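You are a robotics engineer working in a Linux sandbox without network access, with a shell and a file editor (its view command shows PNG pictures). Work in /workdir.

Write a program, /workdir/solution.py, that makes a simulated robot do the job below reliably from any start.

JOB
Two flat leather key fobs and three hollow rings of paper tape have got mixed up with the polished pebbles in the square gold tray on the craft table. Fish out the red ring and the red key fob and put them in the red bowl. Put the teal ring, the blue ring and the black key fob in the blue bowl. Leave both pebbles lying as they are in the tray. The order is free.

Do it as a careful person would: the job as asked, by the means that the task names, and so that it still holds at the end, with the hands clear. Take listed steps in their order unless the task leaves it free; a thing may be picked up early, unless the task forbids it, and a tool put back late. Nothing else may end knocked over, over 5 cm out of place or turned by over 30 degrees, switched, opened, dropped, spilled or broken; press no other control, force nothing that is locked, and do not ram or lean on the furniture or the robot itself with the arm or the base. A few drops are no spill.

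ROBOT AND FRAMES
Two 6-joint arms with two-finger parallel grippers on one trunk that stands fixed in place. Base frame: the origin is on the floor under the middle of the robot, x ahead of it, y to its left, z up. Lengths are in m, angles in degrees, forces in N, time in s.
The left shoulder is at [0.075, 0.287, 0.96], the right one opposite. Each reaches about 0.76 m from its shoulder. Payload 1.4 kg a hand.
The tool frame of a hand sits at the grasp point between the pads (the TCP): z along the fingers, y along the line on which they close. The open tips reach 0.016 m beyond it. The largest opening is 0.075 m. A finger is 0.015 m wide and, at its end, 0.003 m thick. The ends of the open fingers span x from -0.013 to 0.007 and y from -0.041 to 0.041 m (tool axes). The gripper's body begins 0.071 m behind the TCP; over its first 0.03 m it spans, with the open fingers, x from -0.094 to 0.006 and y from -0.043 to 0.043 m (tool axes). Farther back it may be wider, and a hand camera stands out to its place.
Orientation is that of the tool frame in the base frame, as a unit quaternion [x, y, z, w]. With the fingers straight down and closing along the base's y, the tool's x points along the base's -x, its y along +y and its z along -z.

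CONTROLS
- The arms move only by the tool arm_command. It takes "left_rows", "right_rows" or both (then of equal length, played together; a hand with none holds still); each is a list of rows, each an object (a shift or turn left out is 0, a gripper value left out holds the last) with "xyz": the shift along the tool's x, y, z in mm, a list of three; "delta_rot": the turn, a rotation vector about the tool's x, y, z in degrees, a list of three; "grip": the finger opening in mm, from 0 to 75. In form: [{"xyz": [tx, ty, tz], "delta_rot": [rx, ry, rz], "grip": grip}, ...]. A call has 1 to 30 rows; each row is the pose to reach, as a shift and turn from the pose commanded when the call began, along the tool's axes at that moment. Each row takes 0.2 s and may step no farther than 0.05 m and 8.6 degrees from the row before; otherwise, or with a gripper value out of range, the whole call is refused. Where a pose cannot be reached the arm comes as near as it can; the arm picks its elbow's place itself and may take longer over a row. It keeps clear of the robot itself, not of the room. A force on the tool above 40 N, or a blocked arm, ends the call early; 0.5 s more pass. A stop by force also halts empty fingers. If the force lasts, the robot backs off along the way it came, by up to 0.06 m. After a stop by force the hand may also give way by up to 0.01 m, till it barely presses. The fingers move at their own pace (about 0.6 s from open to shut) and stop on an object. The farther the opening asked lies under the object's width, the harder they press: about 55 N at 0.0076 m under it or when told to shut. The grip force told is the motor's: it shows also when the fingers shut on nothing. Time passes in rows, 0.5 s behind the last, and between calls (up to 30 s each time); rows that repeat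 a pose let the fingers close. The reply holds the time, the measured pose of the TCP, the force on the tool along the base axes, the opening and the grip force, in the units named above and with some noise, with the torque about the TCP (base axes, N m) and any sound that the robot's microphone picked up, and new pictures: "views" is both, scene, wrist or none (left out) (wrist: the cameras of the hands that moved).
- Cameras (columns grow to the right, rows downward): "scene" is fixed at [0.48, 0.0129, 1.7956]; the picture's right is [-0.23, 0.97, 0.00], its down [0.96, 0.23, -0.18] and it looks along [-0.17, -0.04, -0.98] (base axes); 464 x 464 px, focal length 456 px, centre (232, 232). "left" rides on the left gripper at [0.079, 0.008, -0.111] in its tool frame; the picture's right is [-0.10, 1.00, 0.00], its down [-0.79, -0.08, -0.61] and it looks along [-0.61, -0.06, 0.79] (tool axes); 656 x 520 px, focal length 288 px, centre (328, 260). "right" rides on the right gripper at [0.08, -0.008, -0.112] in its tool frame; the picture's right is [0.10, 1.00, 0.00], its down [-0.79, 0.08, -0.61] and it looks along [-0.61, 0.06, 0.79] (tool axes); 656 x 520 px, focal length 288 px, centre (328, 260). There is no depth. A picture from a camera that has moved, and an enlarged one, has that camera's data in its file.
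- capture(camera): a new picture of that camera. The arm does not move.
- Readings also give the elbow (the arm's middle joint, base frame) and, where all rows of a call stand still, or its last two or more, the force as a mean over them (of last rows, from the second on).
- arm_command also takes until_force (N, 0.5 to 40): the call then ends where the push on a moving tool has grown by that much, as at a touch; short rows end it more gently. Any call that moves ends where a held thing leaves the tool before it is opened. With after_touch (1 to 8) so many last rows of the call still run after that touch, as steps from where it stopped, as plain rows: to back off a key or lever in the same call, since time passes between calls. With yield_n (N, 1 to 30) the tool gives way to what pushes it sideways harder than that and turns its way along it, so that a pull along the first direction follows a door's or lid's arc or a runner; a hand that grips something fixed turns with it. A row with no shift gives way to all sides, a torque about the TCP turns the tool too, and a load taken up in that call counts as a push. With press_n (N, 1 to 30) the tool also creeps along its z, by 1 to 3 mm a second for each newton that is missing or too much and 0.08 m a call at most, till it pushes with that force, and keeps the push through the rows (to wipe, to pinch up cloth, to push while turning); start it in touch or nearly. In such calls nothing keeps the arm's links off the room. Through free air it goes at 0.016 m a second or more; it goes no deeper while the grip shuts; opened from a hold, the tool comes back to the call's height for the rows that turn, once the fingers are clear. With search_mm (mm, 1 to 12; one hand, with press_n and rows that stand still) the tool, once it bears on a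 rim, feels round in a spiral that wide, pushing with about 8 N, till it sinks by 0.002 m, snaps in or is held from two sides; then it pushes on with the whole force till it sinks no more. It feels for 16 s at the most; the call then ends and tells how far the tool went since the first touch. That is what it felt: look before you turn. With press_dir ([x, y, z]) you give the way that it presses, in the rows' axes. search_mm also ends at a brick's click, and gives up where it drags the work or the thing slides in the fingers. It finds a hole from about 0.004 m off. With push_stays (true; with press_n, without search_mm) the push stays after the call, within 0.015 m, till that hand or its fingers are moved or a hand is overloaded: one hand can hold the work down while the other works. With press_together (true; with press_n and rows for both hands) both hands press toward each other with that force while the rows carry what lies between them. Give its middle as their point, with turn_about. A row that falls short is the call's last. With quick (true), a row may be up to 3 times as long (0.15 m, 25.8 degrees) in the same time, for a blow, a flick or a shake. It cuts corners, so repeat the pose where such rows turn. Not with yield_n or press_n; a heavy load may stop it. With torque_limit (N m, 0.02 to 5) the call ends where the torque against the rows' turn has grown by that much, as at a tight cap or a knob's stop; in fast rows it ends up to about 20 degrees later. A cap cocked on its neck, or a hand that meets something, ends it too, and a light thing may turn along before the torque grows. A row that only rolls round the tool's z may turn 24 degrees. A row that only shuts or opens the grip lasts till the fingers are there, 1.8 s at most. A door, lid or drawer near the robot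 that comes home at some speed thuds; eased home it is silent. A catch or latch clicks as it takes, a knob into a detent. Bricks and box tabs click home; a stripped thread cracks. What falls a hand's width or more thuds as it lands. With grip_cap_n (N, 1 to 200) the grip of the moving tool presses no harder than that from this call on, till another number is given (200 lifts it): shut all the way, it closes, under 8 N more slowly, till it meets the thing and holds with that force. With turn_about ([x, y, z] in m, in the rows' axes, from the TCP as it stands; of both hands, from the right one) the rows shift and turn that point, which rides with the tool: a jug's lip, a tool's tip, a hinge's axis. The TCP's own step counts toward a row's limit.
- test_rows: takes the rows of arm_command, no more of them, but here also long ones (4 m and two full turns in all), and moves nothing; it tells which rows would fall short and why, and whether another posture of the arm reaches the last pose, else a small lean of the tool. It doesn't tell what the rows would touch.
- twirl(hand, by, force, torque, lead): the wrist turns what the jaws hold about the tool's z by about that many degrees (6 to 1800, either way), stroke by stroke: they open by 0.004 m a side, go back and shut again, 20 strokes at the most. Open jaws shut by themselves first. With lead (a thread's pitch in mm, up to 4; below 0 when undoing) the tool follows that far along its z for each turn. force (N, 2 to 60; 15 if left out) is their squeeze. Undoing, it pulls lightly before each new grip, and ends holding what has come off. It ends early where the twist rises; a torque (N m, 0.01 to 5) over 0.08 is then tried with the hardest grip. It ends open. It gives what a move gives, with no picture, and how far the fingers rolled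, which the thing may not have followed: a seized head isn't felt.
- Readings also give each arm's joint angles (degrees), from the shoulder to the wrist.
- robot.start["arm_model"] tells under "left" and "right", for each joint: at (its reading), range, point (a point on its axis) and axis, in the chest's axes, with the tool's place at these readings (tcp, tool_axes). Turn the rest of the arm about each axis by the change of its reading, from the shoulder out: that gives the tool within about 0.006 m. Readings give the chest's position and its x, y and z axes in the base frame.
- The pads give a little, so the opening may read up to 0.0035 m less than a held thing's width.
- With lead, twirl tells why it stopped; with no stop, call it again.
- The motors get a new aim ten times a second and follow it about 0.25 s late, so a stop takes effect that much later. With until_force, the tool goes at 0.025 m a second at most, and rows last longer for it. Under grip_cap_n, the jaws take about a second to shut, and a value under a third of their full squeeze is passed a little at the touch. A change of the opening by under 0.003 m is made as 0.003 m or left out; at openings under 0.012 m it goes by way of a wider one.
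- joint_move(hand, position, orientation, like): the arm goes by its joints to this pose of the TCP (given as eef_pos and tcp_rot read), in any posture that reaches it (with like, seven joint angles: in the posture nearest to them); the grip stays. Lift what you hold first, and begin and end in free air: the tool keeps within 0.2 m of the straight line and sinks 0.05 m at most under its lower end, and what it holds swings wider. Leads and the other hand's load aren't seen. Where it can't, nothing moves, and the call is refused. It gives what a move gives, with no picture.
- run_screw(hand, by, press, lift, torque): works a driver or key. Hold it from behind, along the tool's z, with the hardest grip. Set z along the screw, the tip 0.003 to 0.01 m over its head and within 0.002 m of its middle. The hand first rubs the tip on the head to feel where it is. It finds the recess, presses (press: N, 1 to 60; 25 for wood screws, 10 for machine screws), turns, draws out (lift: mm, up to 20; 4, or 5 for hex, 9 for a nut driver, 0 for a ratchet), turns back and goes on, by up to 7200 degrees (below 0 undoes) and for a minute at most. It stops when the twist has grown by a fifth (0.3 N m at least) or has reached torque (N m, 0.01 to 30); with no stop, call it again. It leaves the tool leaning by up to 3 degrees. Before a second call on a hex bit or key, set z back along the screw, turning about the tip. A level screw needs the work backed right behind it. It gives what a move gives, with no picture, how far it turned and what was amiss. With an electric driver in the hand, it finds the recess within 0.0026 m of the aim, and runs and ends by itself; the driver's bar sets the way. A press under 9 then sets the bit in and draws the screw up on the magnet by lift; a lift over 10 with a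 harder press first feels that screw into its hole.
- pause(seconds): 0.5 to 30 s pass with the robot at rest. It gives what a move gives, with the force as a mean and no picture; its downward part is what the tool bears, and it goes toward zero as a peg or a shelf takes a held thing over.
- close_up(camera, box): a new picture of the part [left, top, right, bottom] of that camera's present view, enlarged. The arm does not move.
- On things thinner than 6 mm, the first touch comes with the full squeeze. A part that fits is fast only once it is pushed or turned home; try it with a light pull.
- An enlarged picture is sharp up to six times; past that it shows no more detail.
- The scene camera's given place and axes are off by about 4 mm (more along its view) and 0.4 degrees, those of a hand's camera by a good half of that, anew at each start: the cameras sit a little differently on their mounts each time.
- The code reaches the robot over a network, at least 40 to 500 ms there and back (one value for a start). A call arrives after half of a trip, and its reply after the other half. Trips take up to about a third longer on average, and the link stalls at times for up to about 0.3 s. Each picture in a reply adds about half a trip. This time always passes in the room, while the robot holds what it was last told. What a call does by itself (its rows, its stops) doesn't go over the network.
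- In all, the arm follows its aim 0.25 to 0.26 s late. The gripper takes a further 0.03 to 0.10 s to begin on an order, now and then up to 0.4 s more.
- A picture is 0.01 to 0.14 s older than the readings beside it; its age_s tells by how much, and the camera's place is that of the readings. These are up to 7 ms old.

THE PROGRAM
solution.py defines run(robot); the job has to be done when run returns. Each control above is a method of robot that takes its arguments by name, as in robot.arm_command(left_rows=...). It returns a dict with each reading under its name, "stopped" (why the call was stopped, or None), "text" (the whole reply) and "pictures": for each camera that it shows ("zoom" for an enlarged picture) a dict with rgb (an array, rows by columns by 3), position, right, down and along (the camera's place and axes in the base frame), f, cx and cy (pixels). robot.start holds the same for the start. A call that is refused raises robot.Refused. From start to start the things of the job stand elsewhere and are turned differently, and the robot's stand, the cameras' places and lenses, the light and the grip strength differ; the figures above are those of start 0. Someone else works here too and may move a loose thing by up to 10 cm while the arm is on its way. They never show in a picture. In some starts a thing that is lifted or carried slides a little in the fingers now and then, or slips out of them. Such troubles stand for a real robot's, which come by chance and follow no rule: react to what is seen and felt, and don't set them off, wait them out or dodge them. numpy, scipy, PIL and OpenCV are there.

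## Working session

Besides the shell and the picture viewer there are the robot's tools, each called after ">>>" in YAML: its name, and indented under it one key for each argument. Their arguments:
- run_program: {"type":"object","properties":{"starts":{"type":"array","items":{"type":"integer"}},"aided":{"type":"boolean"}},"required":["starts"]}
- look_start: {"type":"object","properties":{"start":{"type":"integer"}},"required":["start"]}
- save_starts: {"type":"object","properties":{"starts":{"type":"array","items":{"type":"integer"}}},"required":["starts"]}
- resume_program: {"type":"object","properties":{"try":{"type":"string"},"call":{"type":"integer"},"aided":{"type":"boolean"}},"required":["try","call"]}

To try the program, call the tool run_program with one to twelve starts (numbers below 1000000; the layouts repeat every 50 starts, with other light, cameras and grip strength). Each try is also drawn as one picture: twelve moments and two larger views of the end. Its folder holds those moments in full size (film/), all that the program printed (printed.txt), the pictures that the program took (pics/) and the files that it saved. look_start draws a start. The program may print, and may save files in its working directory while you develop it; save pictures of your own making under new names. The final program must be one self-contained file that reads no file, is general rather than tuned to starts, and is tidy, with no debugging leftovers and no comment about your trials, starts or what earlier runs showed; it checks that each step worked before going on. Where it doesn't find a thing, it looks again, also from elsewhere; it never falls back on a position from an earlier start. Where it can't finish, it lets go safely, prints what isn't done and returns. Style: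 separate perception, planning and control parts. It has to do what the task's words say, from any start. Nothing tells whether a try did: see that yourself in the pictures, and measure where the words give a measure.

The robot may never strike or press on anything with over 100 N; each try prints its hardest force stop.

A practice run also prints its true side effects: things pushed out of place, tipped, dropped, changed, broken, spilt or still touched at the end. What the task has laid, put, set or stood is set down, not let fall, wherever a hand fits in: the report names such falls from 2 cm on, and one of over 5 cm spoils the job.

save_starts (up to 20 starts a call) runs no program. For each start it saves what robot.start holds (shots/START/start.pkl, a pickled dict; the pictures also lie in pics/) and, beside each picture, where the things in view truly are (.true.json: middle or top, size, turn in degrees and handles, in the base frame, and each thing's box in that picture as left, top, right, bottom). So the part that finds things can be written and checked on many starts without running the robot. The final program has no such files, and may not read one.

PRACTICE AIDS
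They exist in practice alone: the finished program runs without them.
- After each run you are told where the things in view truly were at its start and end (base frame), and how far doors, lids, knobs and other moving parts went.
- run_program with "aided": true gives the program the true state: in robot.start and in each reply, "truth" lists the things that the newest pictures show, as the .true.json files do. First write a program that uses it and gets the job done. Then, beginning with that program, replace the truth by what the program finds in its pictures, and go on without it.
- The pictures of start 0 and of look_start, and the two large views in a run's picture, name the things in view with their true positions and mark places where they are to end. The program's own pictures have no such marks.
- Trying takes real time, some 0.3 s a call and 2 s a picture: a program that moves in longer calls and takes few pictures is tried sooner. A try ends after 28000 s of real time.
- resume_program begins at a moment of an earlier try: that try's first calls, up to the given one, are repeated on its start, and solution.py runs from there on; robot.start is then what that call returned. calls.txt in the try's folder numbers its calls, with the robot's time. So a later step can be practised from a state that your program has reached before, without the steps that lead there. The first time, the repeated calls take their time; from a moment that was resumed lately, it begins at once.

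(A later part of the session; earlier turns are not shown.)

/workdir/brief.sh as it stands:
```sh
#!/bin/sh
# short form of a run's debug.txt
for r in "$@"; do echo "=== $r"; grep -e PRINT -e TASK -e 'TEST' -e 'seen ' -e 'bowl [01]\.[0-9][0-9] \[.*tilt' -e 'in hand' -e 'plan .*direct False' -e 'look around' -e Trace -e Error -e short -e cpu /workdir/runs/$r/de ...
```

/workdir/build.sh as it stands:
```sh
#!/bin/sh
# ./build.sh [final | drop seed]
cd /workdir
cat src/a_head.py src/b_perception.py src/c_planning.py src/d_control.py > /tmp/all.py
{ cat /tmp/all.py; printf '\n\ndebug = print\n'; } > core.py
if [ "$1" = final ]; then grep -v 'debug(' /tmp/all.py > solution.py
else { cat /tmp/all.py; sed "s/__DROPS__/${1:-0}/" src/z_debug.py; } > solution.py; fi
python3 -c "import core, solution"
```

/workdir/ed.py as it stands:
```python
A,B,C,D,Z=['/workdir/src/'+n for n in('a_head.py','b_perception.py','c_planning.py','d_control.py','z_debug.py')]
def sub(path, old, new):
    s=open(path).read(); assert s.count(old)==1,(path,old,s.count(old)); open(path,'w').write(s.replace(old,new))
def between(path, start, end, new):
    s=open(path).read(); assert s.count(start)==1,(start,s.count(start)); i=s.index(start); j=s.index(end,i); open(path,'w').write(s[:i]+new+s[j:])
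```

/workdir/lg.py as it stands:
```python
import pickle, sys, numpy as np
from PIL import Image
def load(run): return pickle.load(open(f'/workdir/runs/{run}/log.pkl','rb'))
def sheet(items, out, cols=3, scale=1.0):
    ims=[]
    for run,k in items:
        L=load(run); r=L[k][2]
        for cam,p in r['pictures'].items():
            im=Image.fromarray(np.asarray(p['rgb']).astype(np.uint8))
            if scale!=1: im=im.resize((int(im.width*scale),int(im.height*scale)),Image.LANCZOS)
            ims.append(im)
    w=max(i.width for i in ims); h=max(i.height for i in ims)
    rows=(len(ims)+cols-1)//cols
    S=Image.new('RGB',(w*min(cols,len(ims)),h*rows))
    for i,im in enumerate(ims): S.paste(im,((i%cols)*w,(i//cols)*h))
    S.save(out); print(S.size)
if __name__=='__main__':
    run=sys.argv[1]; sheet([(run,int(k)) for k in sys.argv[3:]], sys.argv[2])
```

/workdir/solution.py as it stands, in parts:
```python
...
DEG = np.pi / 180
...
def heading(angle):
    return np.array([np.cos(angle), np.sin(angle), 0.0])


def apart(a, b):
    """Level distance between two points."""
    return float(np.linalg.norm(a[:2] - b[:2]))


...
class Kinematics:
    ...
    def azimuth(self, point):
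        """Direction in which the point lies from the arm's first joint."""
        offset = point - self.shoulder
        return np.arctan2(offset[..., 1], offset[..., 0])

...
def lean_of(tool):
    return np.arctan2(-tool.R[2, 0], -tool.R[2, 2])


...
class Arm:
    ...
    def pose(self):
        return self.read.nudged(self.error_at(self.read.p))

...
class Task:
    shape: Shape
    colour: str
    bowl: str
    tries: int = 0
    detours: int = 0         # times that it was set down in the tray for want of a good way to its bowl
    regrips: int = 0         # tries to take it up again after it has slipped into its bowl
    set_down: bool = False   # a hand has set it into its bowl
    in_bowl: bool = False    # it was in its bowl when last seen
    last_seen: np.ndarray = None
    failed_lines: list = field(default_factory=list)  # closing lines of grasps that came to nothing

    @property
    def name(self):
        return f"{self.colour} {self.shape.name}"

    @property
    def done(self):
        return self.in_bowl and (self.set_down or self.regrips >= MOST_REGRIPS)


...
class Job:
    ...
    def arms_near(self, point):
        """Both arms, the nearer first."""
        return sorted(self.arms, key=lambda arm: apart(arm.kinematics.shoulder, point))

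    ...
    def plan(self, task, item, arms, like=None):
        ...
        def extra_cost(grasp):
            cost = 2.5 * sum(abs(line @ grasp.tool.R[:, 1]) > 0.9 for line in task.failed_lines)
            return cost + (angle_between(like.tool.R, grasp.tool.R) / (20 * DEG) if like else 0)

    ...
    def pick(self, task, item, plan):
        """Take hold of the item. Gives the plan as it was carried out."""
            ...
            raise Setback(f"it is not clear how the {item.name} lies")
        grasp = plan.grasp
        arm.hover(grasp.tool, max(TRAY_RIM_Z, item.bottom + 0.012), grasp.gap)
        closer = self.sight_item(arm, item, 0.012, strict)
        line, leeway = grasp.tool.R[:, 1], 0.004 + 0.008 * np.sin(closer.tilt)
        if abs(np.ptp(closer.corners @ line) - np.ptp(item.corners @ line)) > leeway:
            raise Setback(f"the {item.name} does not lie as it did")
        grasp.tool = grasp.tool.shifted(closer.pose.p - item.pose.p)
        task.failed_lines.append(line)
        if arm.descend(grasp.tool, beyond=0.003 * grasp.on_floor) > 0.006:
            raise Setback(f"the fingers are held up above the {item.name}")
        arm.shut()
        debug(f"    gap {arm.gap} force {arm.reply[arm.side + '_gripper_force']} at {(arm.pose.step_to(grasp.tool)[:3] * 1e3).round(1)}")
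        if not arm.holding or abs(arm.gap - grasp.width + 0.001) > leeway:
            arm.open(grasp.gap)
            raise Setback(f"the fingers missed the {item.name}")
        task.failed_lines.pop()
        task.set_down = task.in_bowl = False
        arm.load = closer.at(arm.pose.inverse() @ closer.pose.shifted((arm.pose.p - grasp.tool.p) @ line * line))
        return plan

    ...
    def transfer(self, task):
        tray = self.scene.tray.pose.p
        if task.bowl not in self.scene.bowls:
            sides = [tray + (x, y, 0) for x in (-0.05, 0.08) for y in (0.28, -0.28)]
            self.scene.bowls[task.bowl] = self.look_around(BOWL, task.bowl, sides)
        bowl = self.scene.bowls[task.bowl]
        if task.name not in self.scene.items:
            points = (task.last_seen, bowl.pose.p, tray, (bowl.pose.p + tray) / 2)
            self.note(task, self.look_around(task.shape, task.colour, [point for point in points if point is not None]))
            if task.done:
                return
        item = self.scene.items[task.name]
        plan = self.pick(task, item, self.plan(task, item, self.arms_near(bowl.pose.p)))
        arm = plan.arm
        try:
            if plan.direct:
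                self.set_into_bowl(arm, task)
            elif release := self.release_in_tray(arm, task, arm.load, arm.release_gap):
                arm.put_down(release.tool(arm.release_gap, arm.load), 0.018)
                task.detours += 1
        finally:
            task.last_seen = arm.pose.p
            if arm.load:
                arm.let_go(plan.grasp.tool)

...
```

```bash
cd /workdir && ./brief.sh 026_start157 026_start107 026_start119 026_start118; grep -v "^      [mdr]" runs/026_start157/debug.txt | sed -n '/TASK black key fob 1/,/TASK teal ring 1/p' | cut -c1-160 | grep -v zoom
```

```text
=== 026_start157

TASK red key fob 1 | s1.00 s1.00 h1.00 b0.96 h1.00 b0.86
TASK red ring 1 | s0.99 s1.01 h0.92 b0.96 h0.96 b0.96
TASK black key fob 1 | s0.92 s0.63 <PRINT Setback: the black key fob is not where it was>
TASK black key fob 2 | s1.00 s0.28 <PRINT Setback: the black key fob is not where it was>
TASK black key fob 3 | s1.00 s1.00 h0.98 b1.00 h1.00 b1.00
TASK teal ring 1 | s1.02 s1.04 h0.90 b1.00 h0.93 b0.98
TASK blue ring 1 | s0.98 s0.98 h0.90 b1.00 h0.92 b0.98 <PRINT Done: all five things were set down and seen in their bowls.> <cpu 61.953407571999996>
=== 026_start107

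TASK red key fob 1 | s1.00 s1.00 h0.85 b0.96 h1.00 b0.90
TASK red ring 1 | s0.99 s0.99 h0.40 b0.98 h0.91 b0.98
TASK black key fob 1 | s1.00 s1.00 h1.00 b0.97 h0.96 b1.00 h1.00 b0.98
TASK teal ring 1 | s0.99 s0.99 h0.90 b0.98 h0.94 b0.63
TASK blue ring 1 | s0.95 s0.94 h0.75 b1.00 h0.82 b0.93 <PRINT Done: all five things were set down and seen in their bowls.> <cpu 52.309652856999996>
=== 026_start119

TASK red key fob 1 | s1.00 s1.00 h0.91 b0.98 h0.95 b0.98
TASK red ring 1 | s0.99 s0.98 h0.99 b0.96 h0.87 b0.91
TASK black key fob 1 | s1.00 s1.00 h0.95 b1.00 h0.98 b0.98 <    short: chest axes: [[1.0, 0.0, 0.0], [0.0, 1.0, 0.0], [0.0, 0.0, 1.0]]>
TASK teal ring 1 | s0.99 s1.01 h0.91 b1.00 h0.99 b0.96
TASK blue ring 1 | s0.97 s0.98 h0.93 b1.00 h0.98 b0.98 <PRINT Done: all five things were set down and seen in their bowls.> <cpu 44.308381535>
=== 026_start118

TASK red key fob 1 | s1.00 s1.00 h1.00 b0.98 h0.98 b0.86
TASK red ring 1 | s0.98 s1.00 h0.92 b0.96 h0.98 b0.90
TASK black key fob 1 | s1.00 s1.00 h1.00 b0.96 h1.00 b0.96
TASK teal ring 1 | s1.00 s1.01 h0.91 b1.00 h0.87 b0.98
TASK blue ring 1 | s0.96 s0.21 <PRINT Setback: the blue ring is not where it was>
TASK blue ring 2 | s0.93 s0.90 h0.91 b0.96 h0.92 b0.98 <PRINT Done: all five things were set down and seen in their bowls.> <cpu 62.811292883>
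TASK black key fob 1
    plan left direct True lean 24 closing [ 1.   -0.01] width 0.040 gap 0.058 cost 2.7 of 2.7
      [log 79 ['left'] ]
    seen 0.92 [-12.6  14.6  -2.4] tilt 3
    support [0.95 0.99 0.98] sight [1.  1.  0.9] tilt 3 moved [ 0.   1.  -1.6]
    error [ 7.1 -6.8  1.9] [-4.4 -3.4 -0.9] mount 1.00
    plan left direct True lean 30 closing [ 1.   -0.01] width 0.040 gap 0.058 cost 6.1 of 6.1
      [log 82 ['left'] ]
    seen 0.63 [ 3.6 17.   0.1] tilt 1
PRINT Setback: the black key fob is not where it was
      [log 85 ['scene'] ]
  gold tray 0.98 [ 0.5227 -0.0492  0.845 ] first 0.97
  red bowl 0.95 [ 0.4576 -0.3198  0.8405] first 1.00
  blue bowl 1.00 [0.5938 0.1701 0.8405] first 1.00
  red ring 0.98 [ 0.4576 -0.3228  0.813 ] tilt 0
  teal ring 0.98 [0.5732 0.0053 0.812 ] tilt 0
  blue ring 0.97 [ 0.4581 -0.0479  0.812 ] tilt 0
  red key fob 0.43 [ 0.4574 -0.265   0.8423] tilt 0
  black key fob 1.00 [0.5037 0.016  0.8058] tilt 0
  pebbles [array([ 0.538, -0.046]), array([ 0.611, -0.049])]
TASK black key fob 2
    plan left direct True lean 27 closing [0.01 1.  ] width 0.060 gap 0.075 cost 5.3 of 6.5
      [log 90 ['left'] ]
    seen 1.00 [11.7  2.7 -3. ] tilt 1
    support [1.   0.99 0.99] sight [1. 1. 1.] tilt 1 moved [ 1.2  0.2 -1.6]
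    error [-3.6 -9.4  3.4] [-4.4 -3.5 -0.7] mount 1.00
    plan left direct True lean 27 closing [0.01 1.  ] width 0.060 gap 0.075 cost 5.3 of 6.8
      [log 93 ['left'] ]
    seen 0.28 [-28.3  -5.5  25.4] tilt 64
PRINT Setback: the black key fob is not where it was
      [log 97 ['scene'] ]
  gold tray 0.96 [ 0.5227 -0.0492  0.845 ] first 0.94
  red bowl 0.95 [ 0.4576 -0.3198  0.8405] first 1.00
  blue bowl 1.00 [0.5938 0.1701 0.8405] first 1.00
  red ring 0.97 [ 0.4576 -0.3228  0.813 ] tilt 0
  teal ring 0.98 [0.5732 0.0053 0.812 ] tilt 0
  blue ring 0.97 [ 0.4581 -0.048   0.812 ] tilt 0
  red key fob 0.00 
  black key fob 1.00 [0.4376 0.0133 0.8058] tilt 0
  pebbles [array([ 0.537, -0.046]), array([ 0.611, -0.05 ])]
TASK black key fob 3
    plan left direct True lean 21 closing [1.   0.01] width 0.040 gap 0.050 cost 5.0 of 6.8
      [log 102 ['left'] ]
    seen 1.00 [-1.5 -2.4 -1.9] tilt 1
    support [1.   0.99 1.  ] sight [1.  1.  0.8] tilt 1 moved [-0.6 -0.6 -1.9]
    error [-3.  -7.   3.8] [-4.7 -3.5 -0.6] mount 1.00
    plan left direct True lean 21 closing [ 1. -0.] width 0.040 gap 0.050 cost 5.2 of 7.3
      [log 106 ['left'] ]
    seen 1.00 [ 0.3 -0.8  0.6] tilt 1
    support [1.   0.99 0.99] sight [1.  1.  0.7] tilt 1 moved [ 0.  -0.6 -0.3]
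    error [-3.4 -6.2  3.5] [-4.7 -3.7 -0.5] mount 1.00
    gap 0.0397 force 6.0 at [0.4 1.  0.3]
    release cost 2.4 lean 27 closing [0.17 0.98] seat [  0.    0.  -35.5]
      [log 119 ['left'] ]
    in hand 0.98 [-0.8  0.2  0.6 -0.1  0.3  0.6]
    bowl 1.00 [-0.9 -0.4 -0.3] tilt 0
    error [ 7.9 -6.3  2.1] [-3.1 -4.7 -0.9] mount 1.00
      [log 126 ['left'] ]
    in hand 1.00 [ 0.7 -0.1 -1.4 -0.3  0.4 -0.3]
    bowl 1.00 [ 3.1 -2.3 -1.6] tilt 0
    error [ 4.9 -3.9  3.7] [-3.2 -4.5 -1.1] mount 1.00
    released at [0.5922 0.1702 0.8091] bottom 0.8047 gap 0.0397
      [log 135 ['scene'] ]
  gold tray 0.98 [ 0.5233 -0.0496  0.845 ] first 0.94
  red bowl 0.98 [ 0.4576 -0.3198  0.8405] first 1.00
  blue bowl 1.00 [0.5938 0.1701 0.8405] first 1.00
  red ring 0.98 [ 0.4576 -0.3228  0.813 ] tilt 0
  teal ring 0.97 [0.5739 0.0048 0.812 ] tilt 0
  blue ring 0.98 [ 0.4588 -0.0482  0.812 ] tilt 0
  red key fob 0.00 
  black key fob 1.00 [0.5907 0.1714 0.8068] tilt 0
  pebbles [array([ 0.536, -0.048]), array([ 0.612, -0.048])]
TASK teal ring 1
```

```bash
cd /workdir && sed -n '/TASK black key fob 1/,/log 85/p' runs/026_start157/debug.txt | cut -c1-160; python3 lg.py 026_start157 view/a.png 79 82 90; grep -n -B12 -A6 "short: chest" runs/026_start119/debug.txt | cut -c1-170
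```

```text
TASK black key fob 1
    plan left direct True lean 24 closing [ 1.   -0.01] width 0.040 gap 0.058 cost 2.7 of 2.7
      [log 79 ['left'] ]
    seen 0.92 [-12.6  14.6  -2.4] tilt 3
    support [0.95 0.99 0.98] sight [1.  1.  0.9] tilt 3 moved [ 0.   1.  -1.6]
    error [ 7.1 -6.8  1.9] [-4.4 -3.4 -0.9] mount 1.00
    plan left direct True lean 30 closing [ 1.   -0.01] width 0.040 gap 0.058 cost 6.1 of 6.1
      miss [ -6.2   7.3 -24.5] [-1.6  4.   0. ] lag [ 0.8 -1.6 -5.5]
      miss [0.6 1.1 0.7] [-0.3  0.1  0.8] lag [ 1.3 -0.5 -4.8]
      miss [  0.6   1.1 -25.3] [-0.3  0.1  0.8] lag [ 1.3 -0.5 -4.8]
      miss [-1.8  1.4 -1.4] [0.1 0.2 0.6] lag [-0.5  0.9 -6.3]
      [log 82 ['left'] ]
    seen 0.63 [ 3.6 17.   0.1] tilt 1
PRINT Setback: the black key fob is not where it was
      rise 41.8 lag -6.2
      rise -10.7 lag -4.8
      [log 85 ['scene'] ]
(1968, 520)
188-      miss [ 3.8  0.2 12.4] [ 0.5 -1.5  0.1] lag [2.5 2.6 8. ]
189-      miss [ 0.  -1.6 -1.2] [-0.3 -0.1 -0. ] lag [2.5 1.  6.8]
190-      [log 106 ['left'] ]
191-    in hand 0.98 [-0.3  0.1  0.3 -0.1 -0.7  0.2]
192-    bowl 0.98 [1.4 0.3 0.4] tilt 0
193-    error [-13.3  -8.8  -6.8] [-0.6  4.6  2. ] mount 1.00
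194-      down [  1.   -1.4 -24.8] [-0.1 -0.4  0. ] lag 6.8 of 16.1 F [2.7, -0.2, -1.2]
195-      down [ -1.   -0.  -16.5] [-0.2  0.1  0.1] lag 5.1 of 16.1 F [6.8, 2.1, -0.1]
196-      down [ 1.5 -0.3 -3.9] [-0.1 -0.1  0. ] lag 7.7 of 16.1 F [8.5, 2.5, -0.4]
197-      down [ 1.1 -0.   0. ] [-0.2  0.1  0. ] lag 6.7 of 16.1 F [6.6, 1.1, 0.1]
198-    released at [0.5783 0.3686 0.8071] bottom 0.8050 gap 0.0395
199-      rise 65.0 lag 6.8
200:    short: chest axes: [[1.0, 0.0, 0.0], [0.0, 1.0, 0.0], [0.0, 0.0, 1.0]]
201-      rise 1.6 lag 0.0
202-      rise 1.6 lag 0.0
203-      [log 113 ['scene'] ]
204-      [log 114 ['zoom'] ]
205-  gold tray 0.97 [0.5268 0.0468 0.845 ] first 1.00
206-      [log 115 ['zoom'] ]
```

View /workdir/view/a.png

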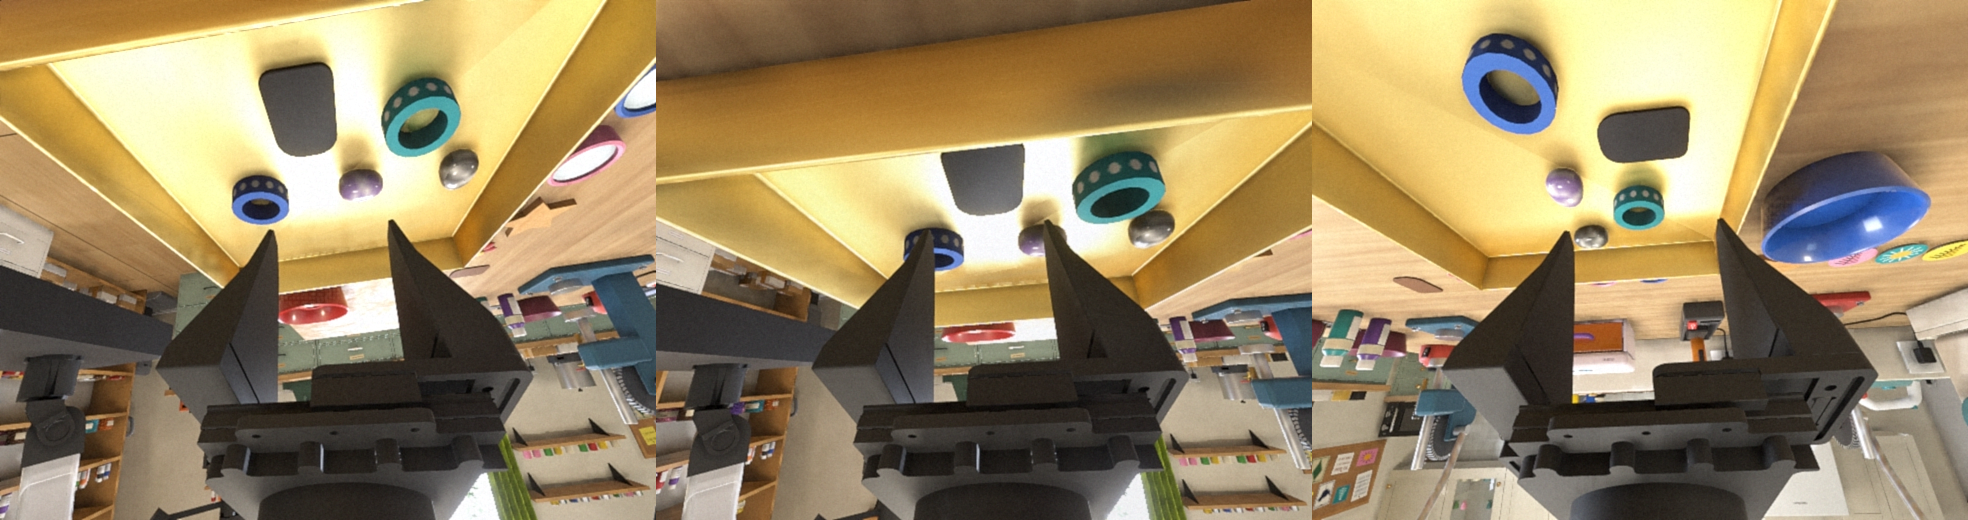

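```bash
cd /workdir && cat > /tmp/e.py <<'EOF'
from ed import *
sub(D, "    failed_lines: list = field(default_factory=list)  # closing lines of grasps that came to nothing\n",
       "    failures: list = field(default_factory=list)  # tool poses of grasps that came to nothing\n")
sub(D, '''            cost = 2.5 * sum(abs(line @ grasp.tool.R[:, 1]) > 0.9 for line in task.failed_lines)
''', '''            cost = 2.5 * sum(apart(tool.p, grasp.tool.p) < 0.025 and abs(tool.R[:, 1] @ grasp.tool.R[:, 1]) > 0.9
                             for tool in task.failures)
''')
sub(D, "        task.failed_lines.append(line)\n", "")
sub(D, "        task.failed_lines.pop()\n", "")
sub(D, '''        plan = self.pick(task, item, self.plan(task, item, self.arms_near(bowl.pose.p)))
        arm = plan.arm
''', '''        plan = self.plan(task, item, self.arms_near(bowl.pose.p))
        try:
            plan = self.pick(task, item, plan)
        except Setback:
            task.failures.append(plan.grasp.tool)
            raise
        arm = plan.arm
''')
EOF
PYTHONPATH=. python3 /tmp/e.py && ./build.sh 0 && cat >> solution.py <<'EOF'


_plan_release = plan_release
def plan_release(arm, scene, load, gap, seats, vessel):
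    """test: the blue bowl is taken to be at the end of the reach"""
    global strain
    plain = strain
    def far(arm, low, high):
        need = lambda tool: (39 + (apart(tool.p, arm.kinematics.shoulder) - apart(vessel.pose.p, arm.kinematics.shoulder) + 0.012) / 0.0035) * DEG
        ok = [lean_of(t) > need(t) and abs(t.R[:, 1] @ heading(arm.kinematics.azimuth(t.p))) < 0.3 for t in low]
        return np.where(ok, plain(arm, low, high), np.inf)
    if vessel.colour == "blue":
        strain = far
    try:
        return _plan_release(arm, scene, load, gap, seats, vessel)
    finally:
        strain = plain
EOF
python3 -c "import solution"
```

```text
(no output)
```

>>> run_program:
  starts: [207,169]

```text
start 207: the program ran to its end; ended at 816 s after 347 calls; force stops 0; side effects: key fob black was dropped, not set down; leather key fob was let fall 8 cm into its place; picture: runs/027_start207/film.png
truly, at the start (base frame, m): paper tape roll middle [0.575, -0.1, 0.812], turned 90.0 degrees; cat bowl middle [0.463, -0.327, 0.82], turned 79.0 degrees; paper tape roll middle [0.575, 0.005, 0.812], turned 90.0 degrees; cat bowl middle [0.594, 0.171, 0.82], turned -106.0 degrees; paper tape roll middle [0.46, -0.05, 0.812], turned 90.0 degrees; leather key fob middle [0.505, 0.015, 0.806], turned -180.0 degrees; leather key fob middle [0.505, -0.115, 0.806], turned -180.0 degrees; gold tray middle [0.525, -0.05, 0.822], turned 90.0 degrees; polished pebble middle [0.54, -0.048, 0.813], turned 180.0 degrees; polished pebble middle [0.615, -0.047, 0.813], turned 90.0 degrees
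truly, at the end (base frame, m): paper tape roll middle [0.464, -0.328, 0.816], turned 49.0 degrees; cat bowl middle [0.463, -0.327, 0.82], turned 79.0 degrees; paper tape roll middle [0.589, 0.195, 0.816], turned 159.0 degrees; cat bowl middle [0.594, 0.17, 0.82], turned -106.0 degrees; paper tape roll middle [0.602, 0.145, 0.816], turned 23.0 degrees; leather key fob middle [0.594, 0.17, 0.807], turned -100.0 degrees; leather key fob middle [0.462, -0.326, 0.807], turned 79.0 degrees
Setback: stopped in row 9 (right hand): the held thing left the tool; the commanded pose i
Setback: stopped in row 4 (left hand): the held thing left the tool; the commanded pose is
Done: all five things were set down and seen in their bowls.

start 169: the program ran to its end; ended at 696 s after 294 calls; force stops 0; side effects: none; picture: runs/027_start169/film.png
truly, at the start (base frame, m): paper tape roll middle [0.575, 0.0, 0.812], turned 90.0 degrees; cat bowl middle [0.451, -0.274, 0.82], turned -173.0 degrees; paper tape roll middle [0.575, 0.105, 0.812], turned 90.0 degrees; cat bowl middle [0.58, 0.373, 0.82], turned 29.0 degrees; paper tape roll middle [0.46, 0.05, 0.812], turned 90.0 degrees; leather key fob middle [0.505, 0.115, 0.806], turned -180.0 degrees; leather key fob middle [0.505, -0.015, 0.806], turned -180.0 degrees; leather key fob middle [0.73, -0.23, 0.802], turned 90.0 degrees; gold tray middle [0.525, 0.05, 0.822], turned 90.0 degrees; felt flower middle [0.71, -0.14, 0.804], turned 90.0 degrees; polished pebble middle [0.54, 0.052, 0.813], turned 180.0 degrees; leftover yarn ball middle [0.71, -0.48, 0.825], turned 90.0 degrees; polished pebble middle [0.615, 0.053, 0.813], turned 90.0 degrees; wooden star plaque middle [0.736, -0.06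, 0.804], turned 90.0 degrees
truly, at the end (base frame, m): paper tape roll middle [0.452, -0.275, 0.816], turned 86.0 degrees; cat bowl middle [0.451, -0.274, 0.82], turned -173.0 degrees; paper tape roll middle [0.567, 0.351, 0.816], turned 166.0 degrees; cat bowl middle [0.58, 0.373, 0.82], turned 29.0 degrees; paper tape roll middle [0.592, 0.397, 0.816], turned 56.0 degrees; leather key fob middle [0.583, 0.374, 0.807], turned -81.0 degrees; leather key fob middle [0.45, -0.275, 0.807], turned 99.0 degrees
Setback: stopped in row 4 (right hand): the held thing left the tool; the commanded pose i
Done: all five things were set down and seen in their bowls.
```

```bash
cd /workdir; ./brief.sh 027_start207 027_start169; sed -n '/TASK black key fob 1/,/TASK teal ring 1/p' runs/027_start207/debug.txt | grep -v zoom | cut -c1-150 | head -230
```

```text
=== 027_start207

TASK red key fob 1 | s1.00 s1.00 h1.00 b0.91 h1.00 b0.90
TASK red ring 1 | s0.99 s1.00 h0.92 b0.98 h0.97 b0.98
TASK black key fob 1 | <    plan right direct False lean 30 closing [-1.   -0.01] width 0.040 gap 0.058 cost 2.9 of 14.9> s1.00 <    plan right direct False lean 30 closing [-1.   -0.01] width 0.040 gap 0.058 cost 2.9 of 15.0> s1.00 <    short: stopped in row 9 (right hand): the held thing left the tool; the commanded pose is now the measured> <PRINT Setback: stopped in row 9 (right hand): the held thing left the tool; the commanded pose is now the meas>
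TASK black key fob 2 | s1.00 s1.00 <    short: chest axes: [[1.0, 0.0, 0.0], [0.0, 1.0, 0.0], [0.0, 0.0, 1.0]]> <    short: chest axes: [[1.0, 0.0, 0.0], [0.0, 1.0, 0.0], [0.0, 0.0, 1.0]]> h1.00 b0.41 h0.97 b0.44 h1.00 b0.35 <    short: stopped in row 4 (left hand): the held thing left the tool; the commanded pose is now the measured > <PRINT Setback: stopped in row 4 (left hand): the held thing left the tool; the commanded pose is now the measu>
TASK black key fob 2 | <    plan left direct False lean 33 closing [-0.19  0.98] width 0.060 gap 0.070 cost 15.2 of 28.8> s1.00 <    plan left direct False lean 30 closing [-0.2   0.98] width 0.060 gap 0.070 cost 16.3 of 28.6> s0.97
TASK black key fob 3 | s1.00 s1.00 h0.89 b1.00 h0.91 b0.98
TASK teal ring 1 | <    plan right direct False lean 33 closing [-0.5   0.87] width 0.044 gap 0.062 cost 1.8 of 14.5> s1.02 <    plan right direct False lean 33 closing [-0.5   0.87] width 0.044 gap 0.062 cost 1.8 of 14.5> s1.02
TASK teal ring 2 | s0.92 s0.98 h0.89 b1.00 h0.86 b0.88
TASK blue ring 1 | <    plan right direct False lean 15 closing [-0.5   0.87] width 0.044 gap 0.062 cost 0.0 of 12.3> s0.99 <    plan right direct False lean 15 closing [-0.5   0.87] width 0.044 gap 0.062 cost 0.0 of 12.3> s1.00
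TASK blue ring 2 | s0.99 s1.00 h0.98 b0.98 h0.98 b0.92 <PRINT Done: all five things were set down and seen in their bowls.> <cpu 538.819930168>
=== 027_start169

TASK red key fob 1 | s1.00 s1.00 <    short: stopped in row 4 (right hand): the held thing left the tool; the commanded pose is now the measured> <PRINT Setback: stopped in row 4 (right hand): the held thing left the tool; the commanded pose is now the meas>
TASK red key fob 2 | s1.00 s1.00 h0.98 b0.94 h1.00 b0.94
TASK red ring 1 | s1.01 s1.01 h0.50 b0.96 h0.94 b0.93
TASK black key fob 1 | s1.00 s1.00 h0.88 b0.94 h0.98 b0.94
TASK teal ring 1 | <    plan left direct False lean 21 closing [0.34 0.94] width 0.044 gap 0.062 cost 0.6 of 12.8> s0.99 <    plan left direct False lean 21 closing [0.34 0.94] width 0.044 gap 0.062 cost 0.6 of 12.8> s0.99
TASK teal ring 2 | s0.92 s0.91 h1.00 b0.98 h0.90 b0.96
TASK blue ring 1 | <    plan left direct False lean 15 closing [0.5  0.87] width 0.044 gap 0.062 cost 0.0 of 12.2> s0.99 <    plan left direct False lean 15 closing [0.5  0.87] width 0.044 gap 0.062 cost 0.0 of 12.2> s0.98
TASK blue ring 2 | <    plan left direct False lean 9 closing [0.34 0.94] width 0.044 gap 0.062 cost 0.6 of 24.8> s0.95 <    plan left direct False lean 9 closing [0.34 0.94] width 0.044 gap 0.062 cost 0.6 of 24.9> s0.93
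TASK blue ring 3 | s1.00 s1.01 h0.83 b1.00 h0.94 b0.94 <PRINT Done: all five things were set down and seen in their bowls.> <cpu 497.111127778>
TASK black key fob 1
    plan right direct False lean 30 closing [-1.   -0.01] width 0.040 gap 0.058 cost 2.9 of 14.9
      [log 77 ['right'] ]
    seen 1.00 [ 1.   6.2 -2. ] tilt 0
    support [1.   0.99 1.  ] sight [1.  1.  0.7] tilt 1 moved [-0.1  1.2 -1.2]
    error [  6.1 -12.6  -5.6] [-0.5  3.9 -3.2] mount 1.00
    plan right direct False lean 30 closing [-1.   -0.01] width 0.040 gap 0.058 cost 2.9 of 15.0
      miss [ -1.    4.8 -23.1] [ 1.2 -0.4  0.2] lag [-1.  -0.  -4.4]
      miss [ 1.3  2.6 12.4] [ 0.8 -1.1 -0.1] lag [0.2 2.6 8. ]
      miss [0.1 0.1 1.2] [-0.   0.2  0. ] lag [0.3 2.7 9.2]
      miss [  0.1   0.1 -24.8] [-0.   0.2  0. ] lag [0.3 2.7 9.2]
      miss [-0.4 -0.5 -2.6] [-0.1  0.4  0.1] lag [-0.1  2.3  6.6]
      [log 81 ['right'] ]
    seen 1.00 [-0.6  1.   0.5] tilt 1
    support [1.   0.99 0.97] sight [1. 1. 1.] tilt 1 moved [0.1 0.3 0.1]
    error [  7.  -13.2  -6. ] [-0.8  4.1 -3.1] mount 1.00
      down [ -1.2   0.4 -26. ] [ 0.2  0.3 -0. ] lag 6.6 of 16.5 F [7.0, 3.5, 0.0]
      down [ -1.1  -0.7 -21.4] [-0.2  0.2 -0.1] lag 1.2 of 16.5 F [4.0, 2.3, 0.6]
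      down [ 1.2  0.6 -7.8] [-0.1 -0.1 -0.1] lag 4.8 of 16.5 F [6.2, 3.0, -0.3]
      down [ 1.4  0.5 -7.5] [-0.1 -0.1 -0. ] lag 3.1 of 16.5 F [-0.7, -2.0, -0.5]
      down [ -0.9  -1.  -10.8] [-0.2  0.4 -0. ] lag -2.2 of 16.5 F [-4.3, -2.4, -0.2]
      down [-2.  -1.2 -9.9] [-0.3  0.5 -0.1] lag -6.1 of 16.5 F [-1.9, -1.0, 1.2]
      down [-1.1 -0.9 -7.1] [-0.2  0.4 -0. ] lag -7.3 of 16.5 F [1.4, 0.9, 0.8]
      down [ 1.3  1.  -2.7] [ 0.1 -0.3  0. ] lag -4.9 of 16.5 F [-3.6, -2.9, 0.4]
      down [ 0.9 -0.3 -0.5] [-0.  -0.2 -0. ] lag -8.4 of 16.5 F [1.1, 0.9, 1.2]
      down [ 0.5 -0.   2.3] [-0.  -0.2 -0. ] lag -9.2 of 16.5 F [2.7, 1.7, 3.4]
    gap 0.0395 force 10.2 at [-0.5 -0.6  2.2]
      rise 69.1 lag -9.3
      rise -9.7 lag -3.2
    short: stopped in row 9 (right hand): the held thing left the tool; the commanded pose is now the measured one
PRINT Setback: stopped in row 9 (right hand): the held thing left the tool; the commanded pose is now the measured one
      rise 7.1 lag -0.3
      rise 2.3 lag 8.4
      rise -1.6 lag 6.8
      [log 99 ['scene'] ]
  gold tray 0.98 [ 0.5314 -0.0511  0.845 ] first 1.00
  red bowl 1.00 [ 0.4705 -0.3276  0.8405] first 1.00
  blue bowl 1.00 [0.5992 0.1704 0.8405] first 1.00
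  red ring 0.95 [ 0.4713 -0.3299  0.813 ] tilt 0
  teal ring 0.87 [0.5811 0.0044 0.812 ] tilt 0
  blue ring 1.00 [ 0.4665 -0.0513  0.812 ] tilt 0
  red key fob 0.96 [ 0.4699 -0.3271  0.8068] tilt 0
  black key fob 1.00 [0.4749 0.019  0.8058] tilt 0
  pebbles [array([ 0.546, -0.048]), array([ 0.622, -0.048])]
TASK black key fob 2
    plan left direct True lean -0 closing [ 0.76 -0.65] width 0.040 gap 0.058 cost 2.0 of 11.3
      [log 104 ['left'] ]
    seen 1.00 [-16.9  20.4   3.1] tilt 4
    support [1.   0.99 0.96] sight [1.  1.  0.9] tilt 1 moved [-0.5 -0.4 -1.5]
    error [ 13.3 -14.1  -3.2] [-4.7 -2.1  0.4] mount 1.00
    plan left direct True lean -6 closing [ 0.75 -0.66] width 0.040 gap 0.058 cost 8.3 of 17.7
      miss [ -9.2  18.6 -16.3] [ 9.5 -1.9 -0.7] lag [ 0.4  0.1 -2.9]
      miss [ 2.4 -1.6 10.4] [-0.9 -0.8  0. ] lag [ 2.9 -1.5  7.5]
      miss [ 0.5 -0.8  3.4] [-0.4 -0.2 -0.3] lag [ 3.4 -2.3 10.9]
      miss [  0.5  -0.8 -22.6] [-0.4 -0.2 -0.3] lag [ 3.4 -2.3 10.9]
      miss [-1.8  1.  -6. ] [ 0.3  0.5 -0.2] lag [ 1.6 -1.3  5. ]
      [log 108 ['left'] ]
    seen 1.00 [ 7.2 -1.6  0.1] tilt 2
    support [1.   1.   0.66] sight [1.  1.  0.3] tilt 1 moved [-0.2 -0.3 -0.2]
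    error [  5.8 -12.6  -3.5] [-4.9 -2.4  0.8] mount 1.00
      down [  5.5  -0.8 -29.9] [ 0.6  0.6 -0.6] lag 5.0 of 14.5 F [4.4, -3.4, 0.7]
      down [  2.    0.6 -26.9] [ 0.6  0.8 -0.1] lag -2.0 of 14.5 F [-5.2, 4.1, -0.1]
      down [ -1.3   0.8 -17. ] [ 0.   0.2 -0. ] lag -2.1 of 14.5 F [-5.7, 4.4, -0.3]
      down [-1.3  0.6 -6.8] [0.  0.1 0.1] lag -1.9 of 14.5 F [0.2, -1.1, 1.4]
      down [ 0.  -0.6 -2. ] [-0.1 -0.1  0.2] lag 0.9 of 14.5 F [4.5, -4.5, 0.6]
      down [-0.2 -0.8 -1.7] [-0.3 -0.1  0.2] lag -3.9 of 14.5 F [8.0, -7.8, 4.4]
      down [-0.1 -1.  -1.3] [-0.4  0.1  0.2] lag -8.2 of 14.5 F [-0.9, -0.6, 4.5]
      down [-0.2 -0.9 -1.4] [-0.4  0.2  0.2] lag -12.7 of 14.5 F [3.8, -4.4, 6.0]
      down [-0.2 -1.  -1.2] [-0.4  0.3  0.2] lag -14.3 of 14.5 F [5.1, -5.2, 6.3]
    gap 0.0395 force 10.4 at [ 1.1 -2.3 -1.3]
    release cost 9.2 lean 40 closing [0.17 0.98] seat [  0.    0.  -35.5]
      rise 68.7 lag -14.4
    short: chest axes: [[1.0, 0.0, 0.0], [0.0, 1.0, 0.0], [0.0, 0.0, 1.0]]
      rise 14.0 lag 0.0
    short: chest axes: [[1.0, 0.0, 0.0], [0.0, 1.0, 0.0], [0.0, 0.0, 1.0]]
      rise 3.2 lag 0.0
      [log 123 ['left'] ]
    in hand 1.00 [ 1.1 -0.2  0.3 -0.3  0.7  0. ]
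    bowl 0.41 [-20.4 -10.3 -10. ] tilt 6
      rise -1.5 lag -1.3
      [log 125 ['scene'] ]
  gold tray 0.84 [ 0.5326 -0.0518  0.845 ] first 0.86
  red bowl 1.00 [ 0.4705 -0.3276  0.8405] first 1.00
  blue bowl 1.00 [0.5992 0.1704 0.8405] first 1.00
  red ring 0.93 [ 0.4713 -0.3299  0.813 ] tilt 0
  red key fob 1.00 [ 0.4699 -0.3271  0.8068] tilt 0
  pebbles [array([ 0.51 , -0.011]), array([ 0.623, -0.049])]
    release cost 8.7 lean 40 closing [0.17 0.98] seat [  0.    0.  -35.5]
      rise -11.3 lag -11.5
      [log 130 ['left'] ]
    in hand 0.97 [ 0.  -0.  -0.1 -0.2  0.  -0. ]
    bowl 0.44 [-19.9 -10.9  -9.1] tilt 6
      rise -1.6 lag -1.6
      [log 132 ['scene'] ]
  gold tray 0.83 [ 0.5326 -0.0518  0.845 ] first 0.84
  red bowl 0.97 [ 0.4705 -0.3276  0.8405] first 1.00
  blue bowl 1.00 [0.5992 0.1704 0.8405] first 1.00
  red ring 0.94 [ 0.4713 -0.3299  0.813 ] tilt 0
  red key fob 1.00 [ 0.4699 -0.3271  0.8067] tilt 0
  pebbles [array([ 0.507, -0.01 ]), array([ 0.623, -0.049])]
    release cost 8.7 lean 40 closing [0.17 0.98] seat [  0.    0.  -35.5]
      rise -10.8 lag -11.0
      [log 137 ['left'] ]
    in hand 1.00 [ 0.  -0.  -0.1 -0.1  0.   0. ]
    bowl 0.35 [-11.8  -6.8 -14.6] tilt 5
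      rise -0.9 lag -0.8
    short: stopped in row 4 (left hand): the held thing left the tool; the commanded pose is now the measured one
PRINT Setback: stopped in row 4 (left hand): the held thing left the tool; the commanded pose is now the measured one
      rise -25.7 lag 0.2
      [log 141 ['scene'] ]
  gold tray 0.97 [ 0.5326 -0.0517  0.845 ] first 1.00
  red bowl 1.00 [ 0.4705 -0.3276  0.8405] first 1.00
  blue bowl 1.00 [0.5992 0.1703 0.8405] first 1.00
  red ring 0.94 [ 0.4713 -0.3299  0.813 ] tilt 0
  teal ring 0.88 [0.5824 0.0035 0.812 ] tilt 0
  blue ring 1.00 [ 0.4677 -0.0517  0.812 ] tilt 0
  red key fob 0.96 [ 0.4699 -0.3271  0.8067] tilt 0
  black key fob 0.98 [0.6177 0.1701 0.8068] tilt 0
  pebbles [array([ 0.547, -0.05 ]), array([ 0.622, -0.046])]
TASK black key fob 2
    plan left direct False lean 33 closing [-0.19  0.98] width 0.060 gap 0.070 cost 15.2 of 28.8
      [log 146 ['left'] ]
    seen 1.00 [-5.  -9.1 -8. ] tilt 2
    support [1. 1.] sight [1.  0.8] tilt 2 moved [ 1.   0.4 -0.8]
    error [11.6 -4.   3.6] [-3.1 -4.3  0.2] mount 1.00
    plan left direct False lean 30 closing [-0.2   0.98] width 0.060 gap 0.070 cost 16.3 of 28.6
      miss [ -2.6  -9.  -28.8] [-1.2  3.2  1. ] lag [ 1.6 -0.9 -4.9]
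      miss [-2.  -1.7 -0.3] [-0.2  0.4  0.1] lag [-0.4 -2.5 -5.2]
      miss [ -2.   -1.7 -25.3] [-0.2  0.4  0.1] lag [-0.4 -2.5 -5.2]
      miss [ 0.3 -0.4 -0.3] [-0.3 -0.1  0.1] lag [-0.1 -2.9 -5.6]
      [log 149 ['left'] ]
    seen 0.97 [-0.1 -1.   1.2] tilt 1
    support [0.97 0.98] sight [1.  0.8] tilt 1 moved [ 0.2 -0.   0. ]
    error [12.1 -2.9  2.5] [-3.3 -3.9 -0.2] mount 1.00
      down [ -0.1  -1.5 -23.2] [-0.2 -0.4  0.5] lag -5.6 of 16.6 F [-4.4, 2.0, -0.6]
      down [ -0.6   0.3 -15. ] [ 0.1 -0.3  0.1] lag -7.4 of 16.6 F [-6.1, 2.5, 1.5]
      down [-0.6  0.1 -4.7] [ 0.3  0.  -0.3] lag -6.0 of 16.6 F [1.2, -0.3, 1.3]
      down [-0.6  0.8 -0.4] [ 0.4  0.1 -0.2] lag -9.4 of 16.6 F [-1.7, 1.1, 2.5]
      down [-0.7  0.5  0.6] [ 0.3  0.2 -0.3] lag -11.7 of 16.6 F [1.5, 0.2, 2.7]
      down [-0.7  0.5  1.1] [ 0.3  0.2 -0.3] lag -13.6 of 16.6 F [1.4, -0.2, 4.5]
      down [-0.6  0.5  1.3] [ 0.3  0.2 -0.4] lag -15.2 of 16.6 F [1.5, -0.7, 4.6]
      down [-0.6  0.5  1.4] [ 0.2  0.2 -0.3] lag -16.5 of 16.6 F [2.8, -1.0, 4.9]
    gap 0.0595 force 6.8 at [-1.4 -0.6  1.7]
      rise 67.7 lag -16.2
      rise -9.8 lag -3.2
      miss [ -0.    0.4 -11.8] [-0.2 -0.8  0.4] lag [-0.   0.4  5.2]
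      miss [ 1.  -2.1 -0.1] [-0.6  0.   0. ] lag [ 0.9 -1.7  5.1]
      miss [  1.   -2.1 -26.1] [-0.6  0.   0. ] lag [ 0.9 -1.7  5.1]
      miss [ -1.6   1.  -11.9] [ 0.8  1.4 -0.4] lag [-0.7 -0.7 -6.9]
      miss [ 1.4 -1.3  3.4] [-0.2 -0.5  0. ] lag [ 0.6 -2.  -3.5]
      down [  1.4  -1.3 -20.6] [-0.2 -0.5  0. ] lag -3.5 of 14.0 F [-1.6, 1.4, 0.9]
      down [ -1.8   2.  -12.8] [ 0.3  0.  -0.1] lag -5.7 of 14.0 F [-0.3, 0.0, 1.2]
      down [-0.   0.  -5.9] [-0.1  0.  -0.1] lag -5.6 of 14.0 F [0.2, -0.2, 2.3]
      down [-0.1 -0.3 -5. ] [ 0.2  0.2 -0.1] lag -6.7 of 14.0 F [-0.8, -0.3, 2.4]
      down [ 0.5  0.  -3. ] [ 0.   0.2 -0. ] lag -6.7 of 14.0 F [0.9, -0.1, 2.0]
      down [-0.   0.1  0.9] [ 0.   0.2 -0. ] lag -6.8 of 14.0 F [-0.6, -0.8, 1.8]
    released at [0.4576 0.023  0.8058] bottom 0.8040 gap 0.0593
      rise 68.2 lag -6.5
      rise 4.3 lag 9.3
      rise -2.6 lag 6.3
      rise -2.6 lag 6.3
      [log 173 ['scene'] ]
  gold tray 0.97 [ 0.5326 -0.0517  0.845 ] first 1.00
  red bowl 1.00 [ 0.4705 -0.3276  0.8405] first 1.00
  blue bowl 1.00 [0.5995 0.1698 0.8405] first 1.00
  red ring 0.92 [ 0.4713 -0.3299  0.813 ] tilt 0
  teal ring 0.88 [0.5824 0.0035 0.812 ] tilt 0
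  blue ring 1.00 [ 0.4677 -0.0517  0.812 ] tilt 0
  red key fob 0.96 [ 0.4699 -0.3271  0.8067] tilt 0
  black key fob 1.00 [0.4522 0.0236 0.8058] tilt 0
  pebbles [array([ 0.548, -0.05 ]), array([ 0.622, -0.047])]
TASK black key fob 3
    plan left direct True lean 9 closing [0.99 0.17] width 0.040 gap 0.058 cost 1.0 of 9.7
      [log 178 ['left'] ]
    seen 1.00 [-7.  -1.2 -1.4] tilt 1
    support [1.   0.99 0.99] sight [1. 1. 1.] tilt 1 moved [-0.8 -0.4 -1.6]
    error [ 11.3 -11.7  -2.7] [-4.7 -2.8  0.4] mount 1.00
    plan left direct True lean 9 closing [0.99 0.17] width 0.040 gap 0.058 cost 1.4 of 9.0
      miss [ -7.   -1.6 -20.8] [-0.5  0.8  0. ] lag [-0.7 -0.3 -3.1]
      miss [ 2.  -3.4 11.4] [-0.7 -1.4  0.5] lag [ 1.2 -3.7  8.4]
      miss [-0.9  0.8 -0.8] [ 0.3 -0.   0.2] lag [ 0.3 -2.9  7.6]
      miss [ -0.9   0.8 -26.8] [ 0.3 -0.   0.2] lag [ 0.3 -2.9  7.6]
      miss [-0.  -0.1 -1.9] [ 0.2  0.3 -0.1] lag [ 0.3 -3.1  5.7]
      [log 182 ['left'] ]
    seen 1.00 [ 5.5 -1.  -1.7] tilt 1
    support [1.   0.99 0.99] sight [1. 1. 1.] tilt 1 moved [ 0.3 -0.2 -0.5]
    error [  5.7 -10.1  -0.5] [-4.9 -3.1  0.5] mount 1.00
      down [  6.   -1.8 -28.5] [ 0.3  0.7 -0.2] lag 5.7 of 13.9 F [5.8, -3.8, -0.1]
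      down [  0.1   2.  -28.5] [ 0.6  1.2 -0.5] lag -4.3 of 13.9 F [-2.3, 2.3, 0.6]
      down [ -0.8   2.2 -19.9] [0.1 0.4 0.2] lag -5.7 of 13.9 F [-0.3, -0.3, 1.1]
      down [ 0.6 -0.7 -7.1] [-0.  -0.3  0.1] lag -2.9 of 13.9 F [-1.1, 0.3, -0.3]
      down [ 0.2 -0.1 -5.8] [-0.1 -0.4  0.1] lag -3.6 of 13.9 F [-5.2, 4.2, -0.4]
      down [-1.   0.8 -3.9] [ 0.1 -0.1  0.1] lag -3.7 of 13.9 F [1.9, -1.9, 1.4]
      down [-0.9  0.6 -2.4] [0.1 0.  0.2] lag -9.1 of 13.9 F [5.3, -3.7, 3.8]
      down [-1.   0.4 -2.3] [0.1 0.  0.2] lag -13.8 of 13.9 F [7.8, -5.1, 6.6]
    gap 0.0393 force 9.7 at [-0.4  1.  -2.2]
    release cost 6.6 lean 40 closing [0.17 0.98] seat [  0.    0.  -35.5]
      rise 69.0 lag -13.7
      rise -10.3 lag -4.7
      [log 194 ['left'] ]
    in hand 0.89 [ 1.8 -0.1 -1.7 -0.5  0.5 -0.4]
    bowl 1.00 [ 10.4   0.5 -11.1] tilt 1
    error [ 0.5 -4.1 13.2] [-2.8 -4.8  0. ] mount 1.00
      miss [ 15.4   1.6 -26.9] [-0.9 -0.3  0.2] lag [1.3 0.7 5.7]
      miss [ 0.8 -0.8 -6.8] [-0.1  0.9 -0.3] lag [ 2.1 -0.1 -1.1]
      miss [-0.7 -0.2 -2.8] [ 0.1  0.4 -0. ] lag [ 1.4 -0.3 -3.9]
      miss [ -0.7  -0.2 -23.3] [ 0.1  0.4 -0. ] lag [ 1.4 -0.3 -3.9]
      miss [-2.2  0.2 -4.5] [ 0.1  0.1 -0. ] lag [-0.8 -0.1 -8.4]
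      [log 198 ['left'] ]
    in hand 0.91 [ 0.9  0.  -1.6 -0.1  1.3 -0. ]
    bowl 0.98 [-0.7 -1.  -0. ] tilt 0
    error [ 1.3 -3.1 13.2] [-2.6 -4.7  0.4] mount 1.00
      down [ -1.2  -1.2 -29.5] [ 0.  -0.1 -0.4] lag -8.3 of 16.4 F [-1.0, -0.1, 1.5]
      down [ -1.2  -0.1 -19.1] [-0.2 -0.  -0.2] lag -7.9 of 16.4 F [0.4, 0.0, 1.5]
      down [ 1.3  0.1 -8.1] [0.3 0.1 0.2] lag -6.9 of 16.4 F [1.3, -0.9, 2.2]
      down [ 2.5 -0.4 -2.6] [ 0.  -0.5  0.1] lag -3.6 of 16.4 F [-3.2, 1.0, 1.0]
      down [ 1.4  0.  -1.2] [ 0.1 -0.3  0.1] lag -5.8 of 16.4 F [-1.2, -0.3, 1.0]
      down [0.5 0.2 0.1] [ 0.1 -0.2  0.1] lag -6.8 of 16.4 F [-2.6, 0.6, 1.7]
    released at [0.5989 0.1696 0.821 ] bottom 0.8050 gap 0.0393
      rise 52.7 lag -5.4
      rise 3.8 lag 10.3
      rise -3.1 lag 7.2
      rise -3.1 lag 7.2
      [log 208 ['scene'] ]
  gold tray 0.97 [ 0.5331 -0.0519  0.845 ] first 1.00
  red bowl 1.00 [ 0.4705 -0.3276  0.8405] first 1.00
  blue bowl 1.00 [0.5995 0.1698 0.8405] first 1.00
  red ring 0.95 [ 0.4713 -0.3299  0.813 ] tilt 0
  teal ring 0.88 [0.5829 0.0034 0.812 ] tilt 0
  blue ring 1.00 [ 0.4682 -0.0517  0.812 ] tilt 0
```

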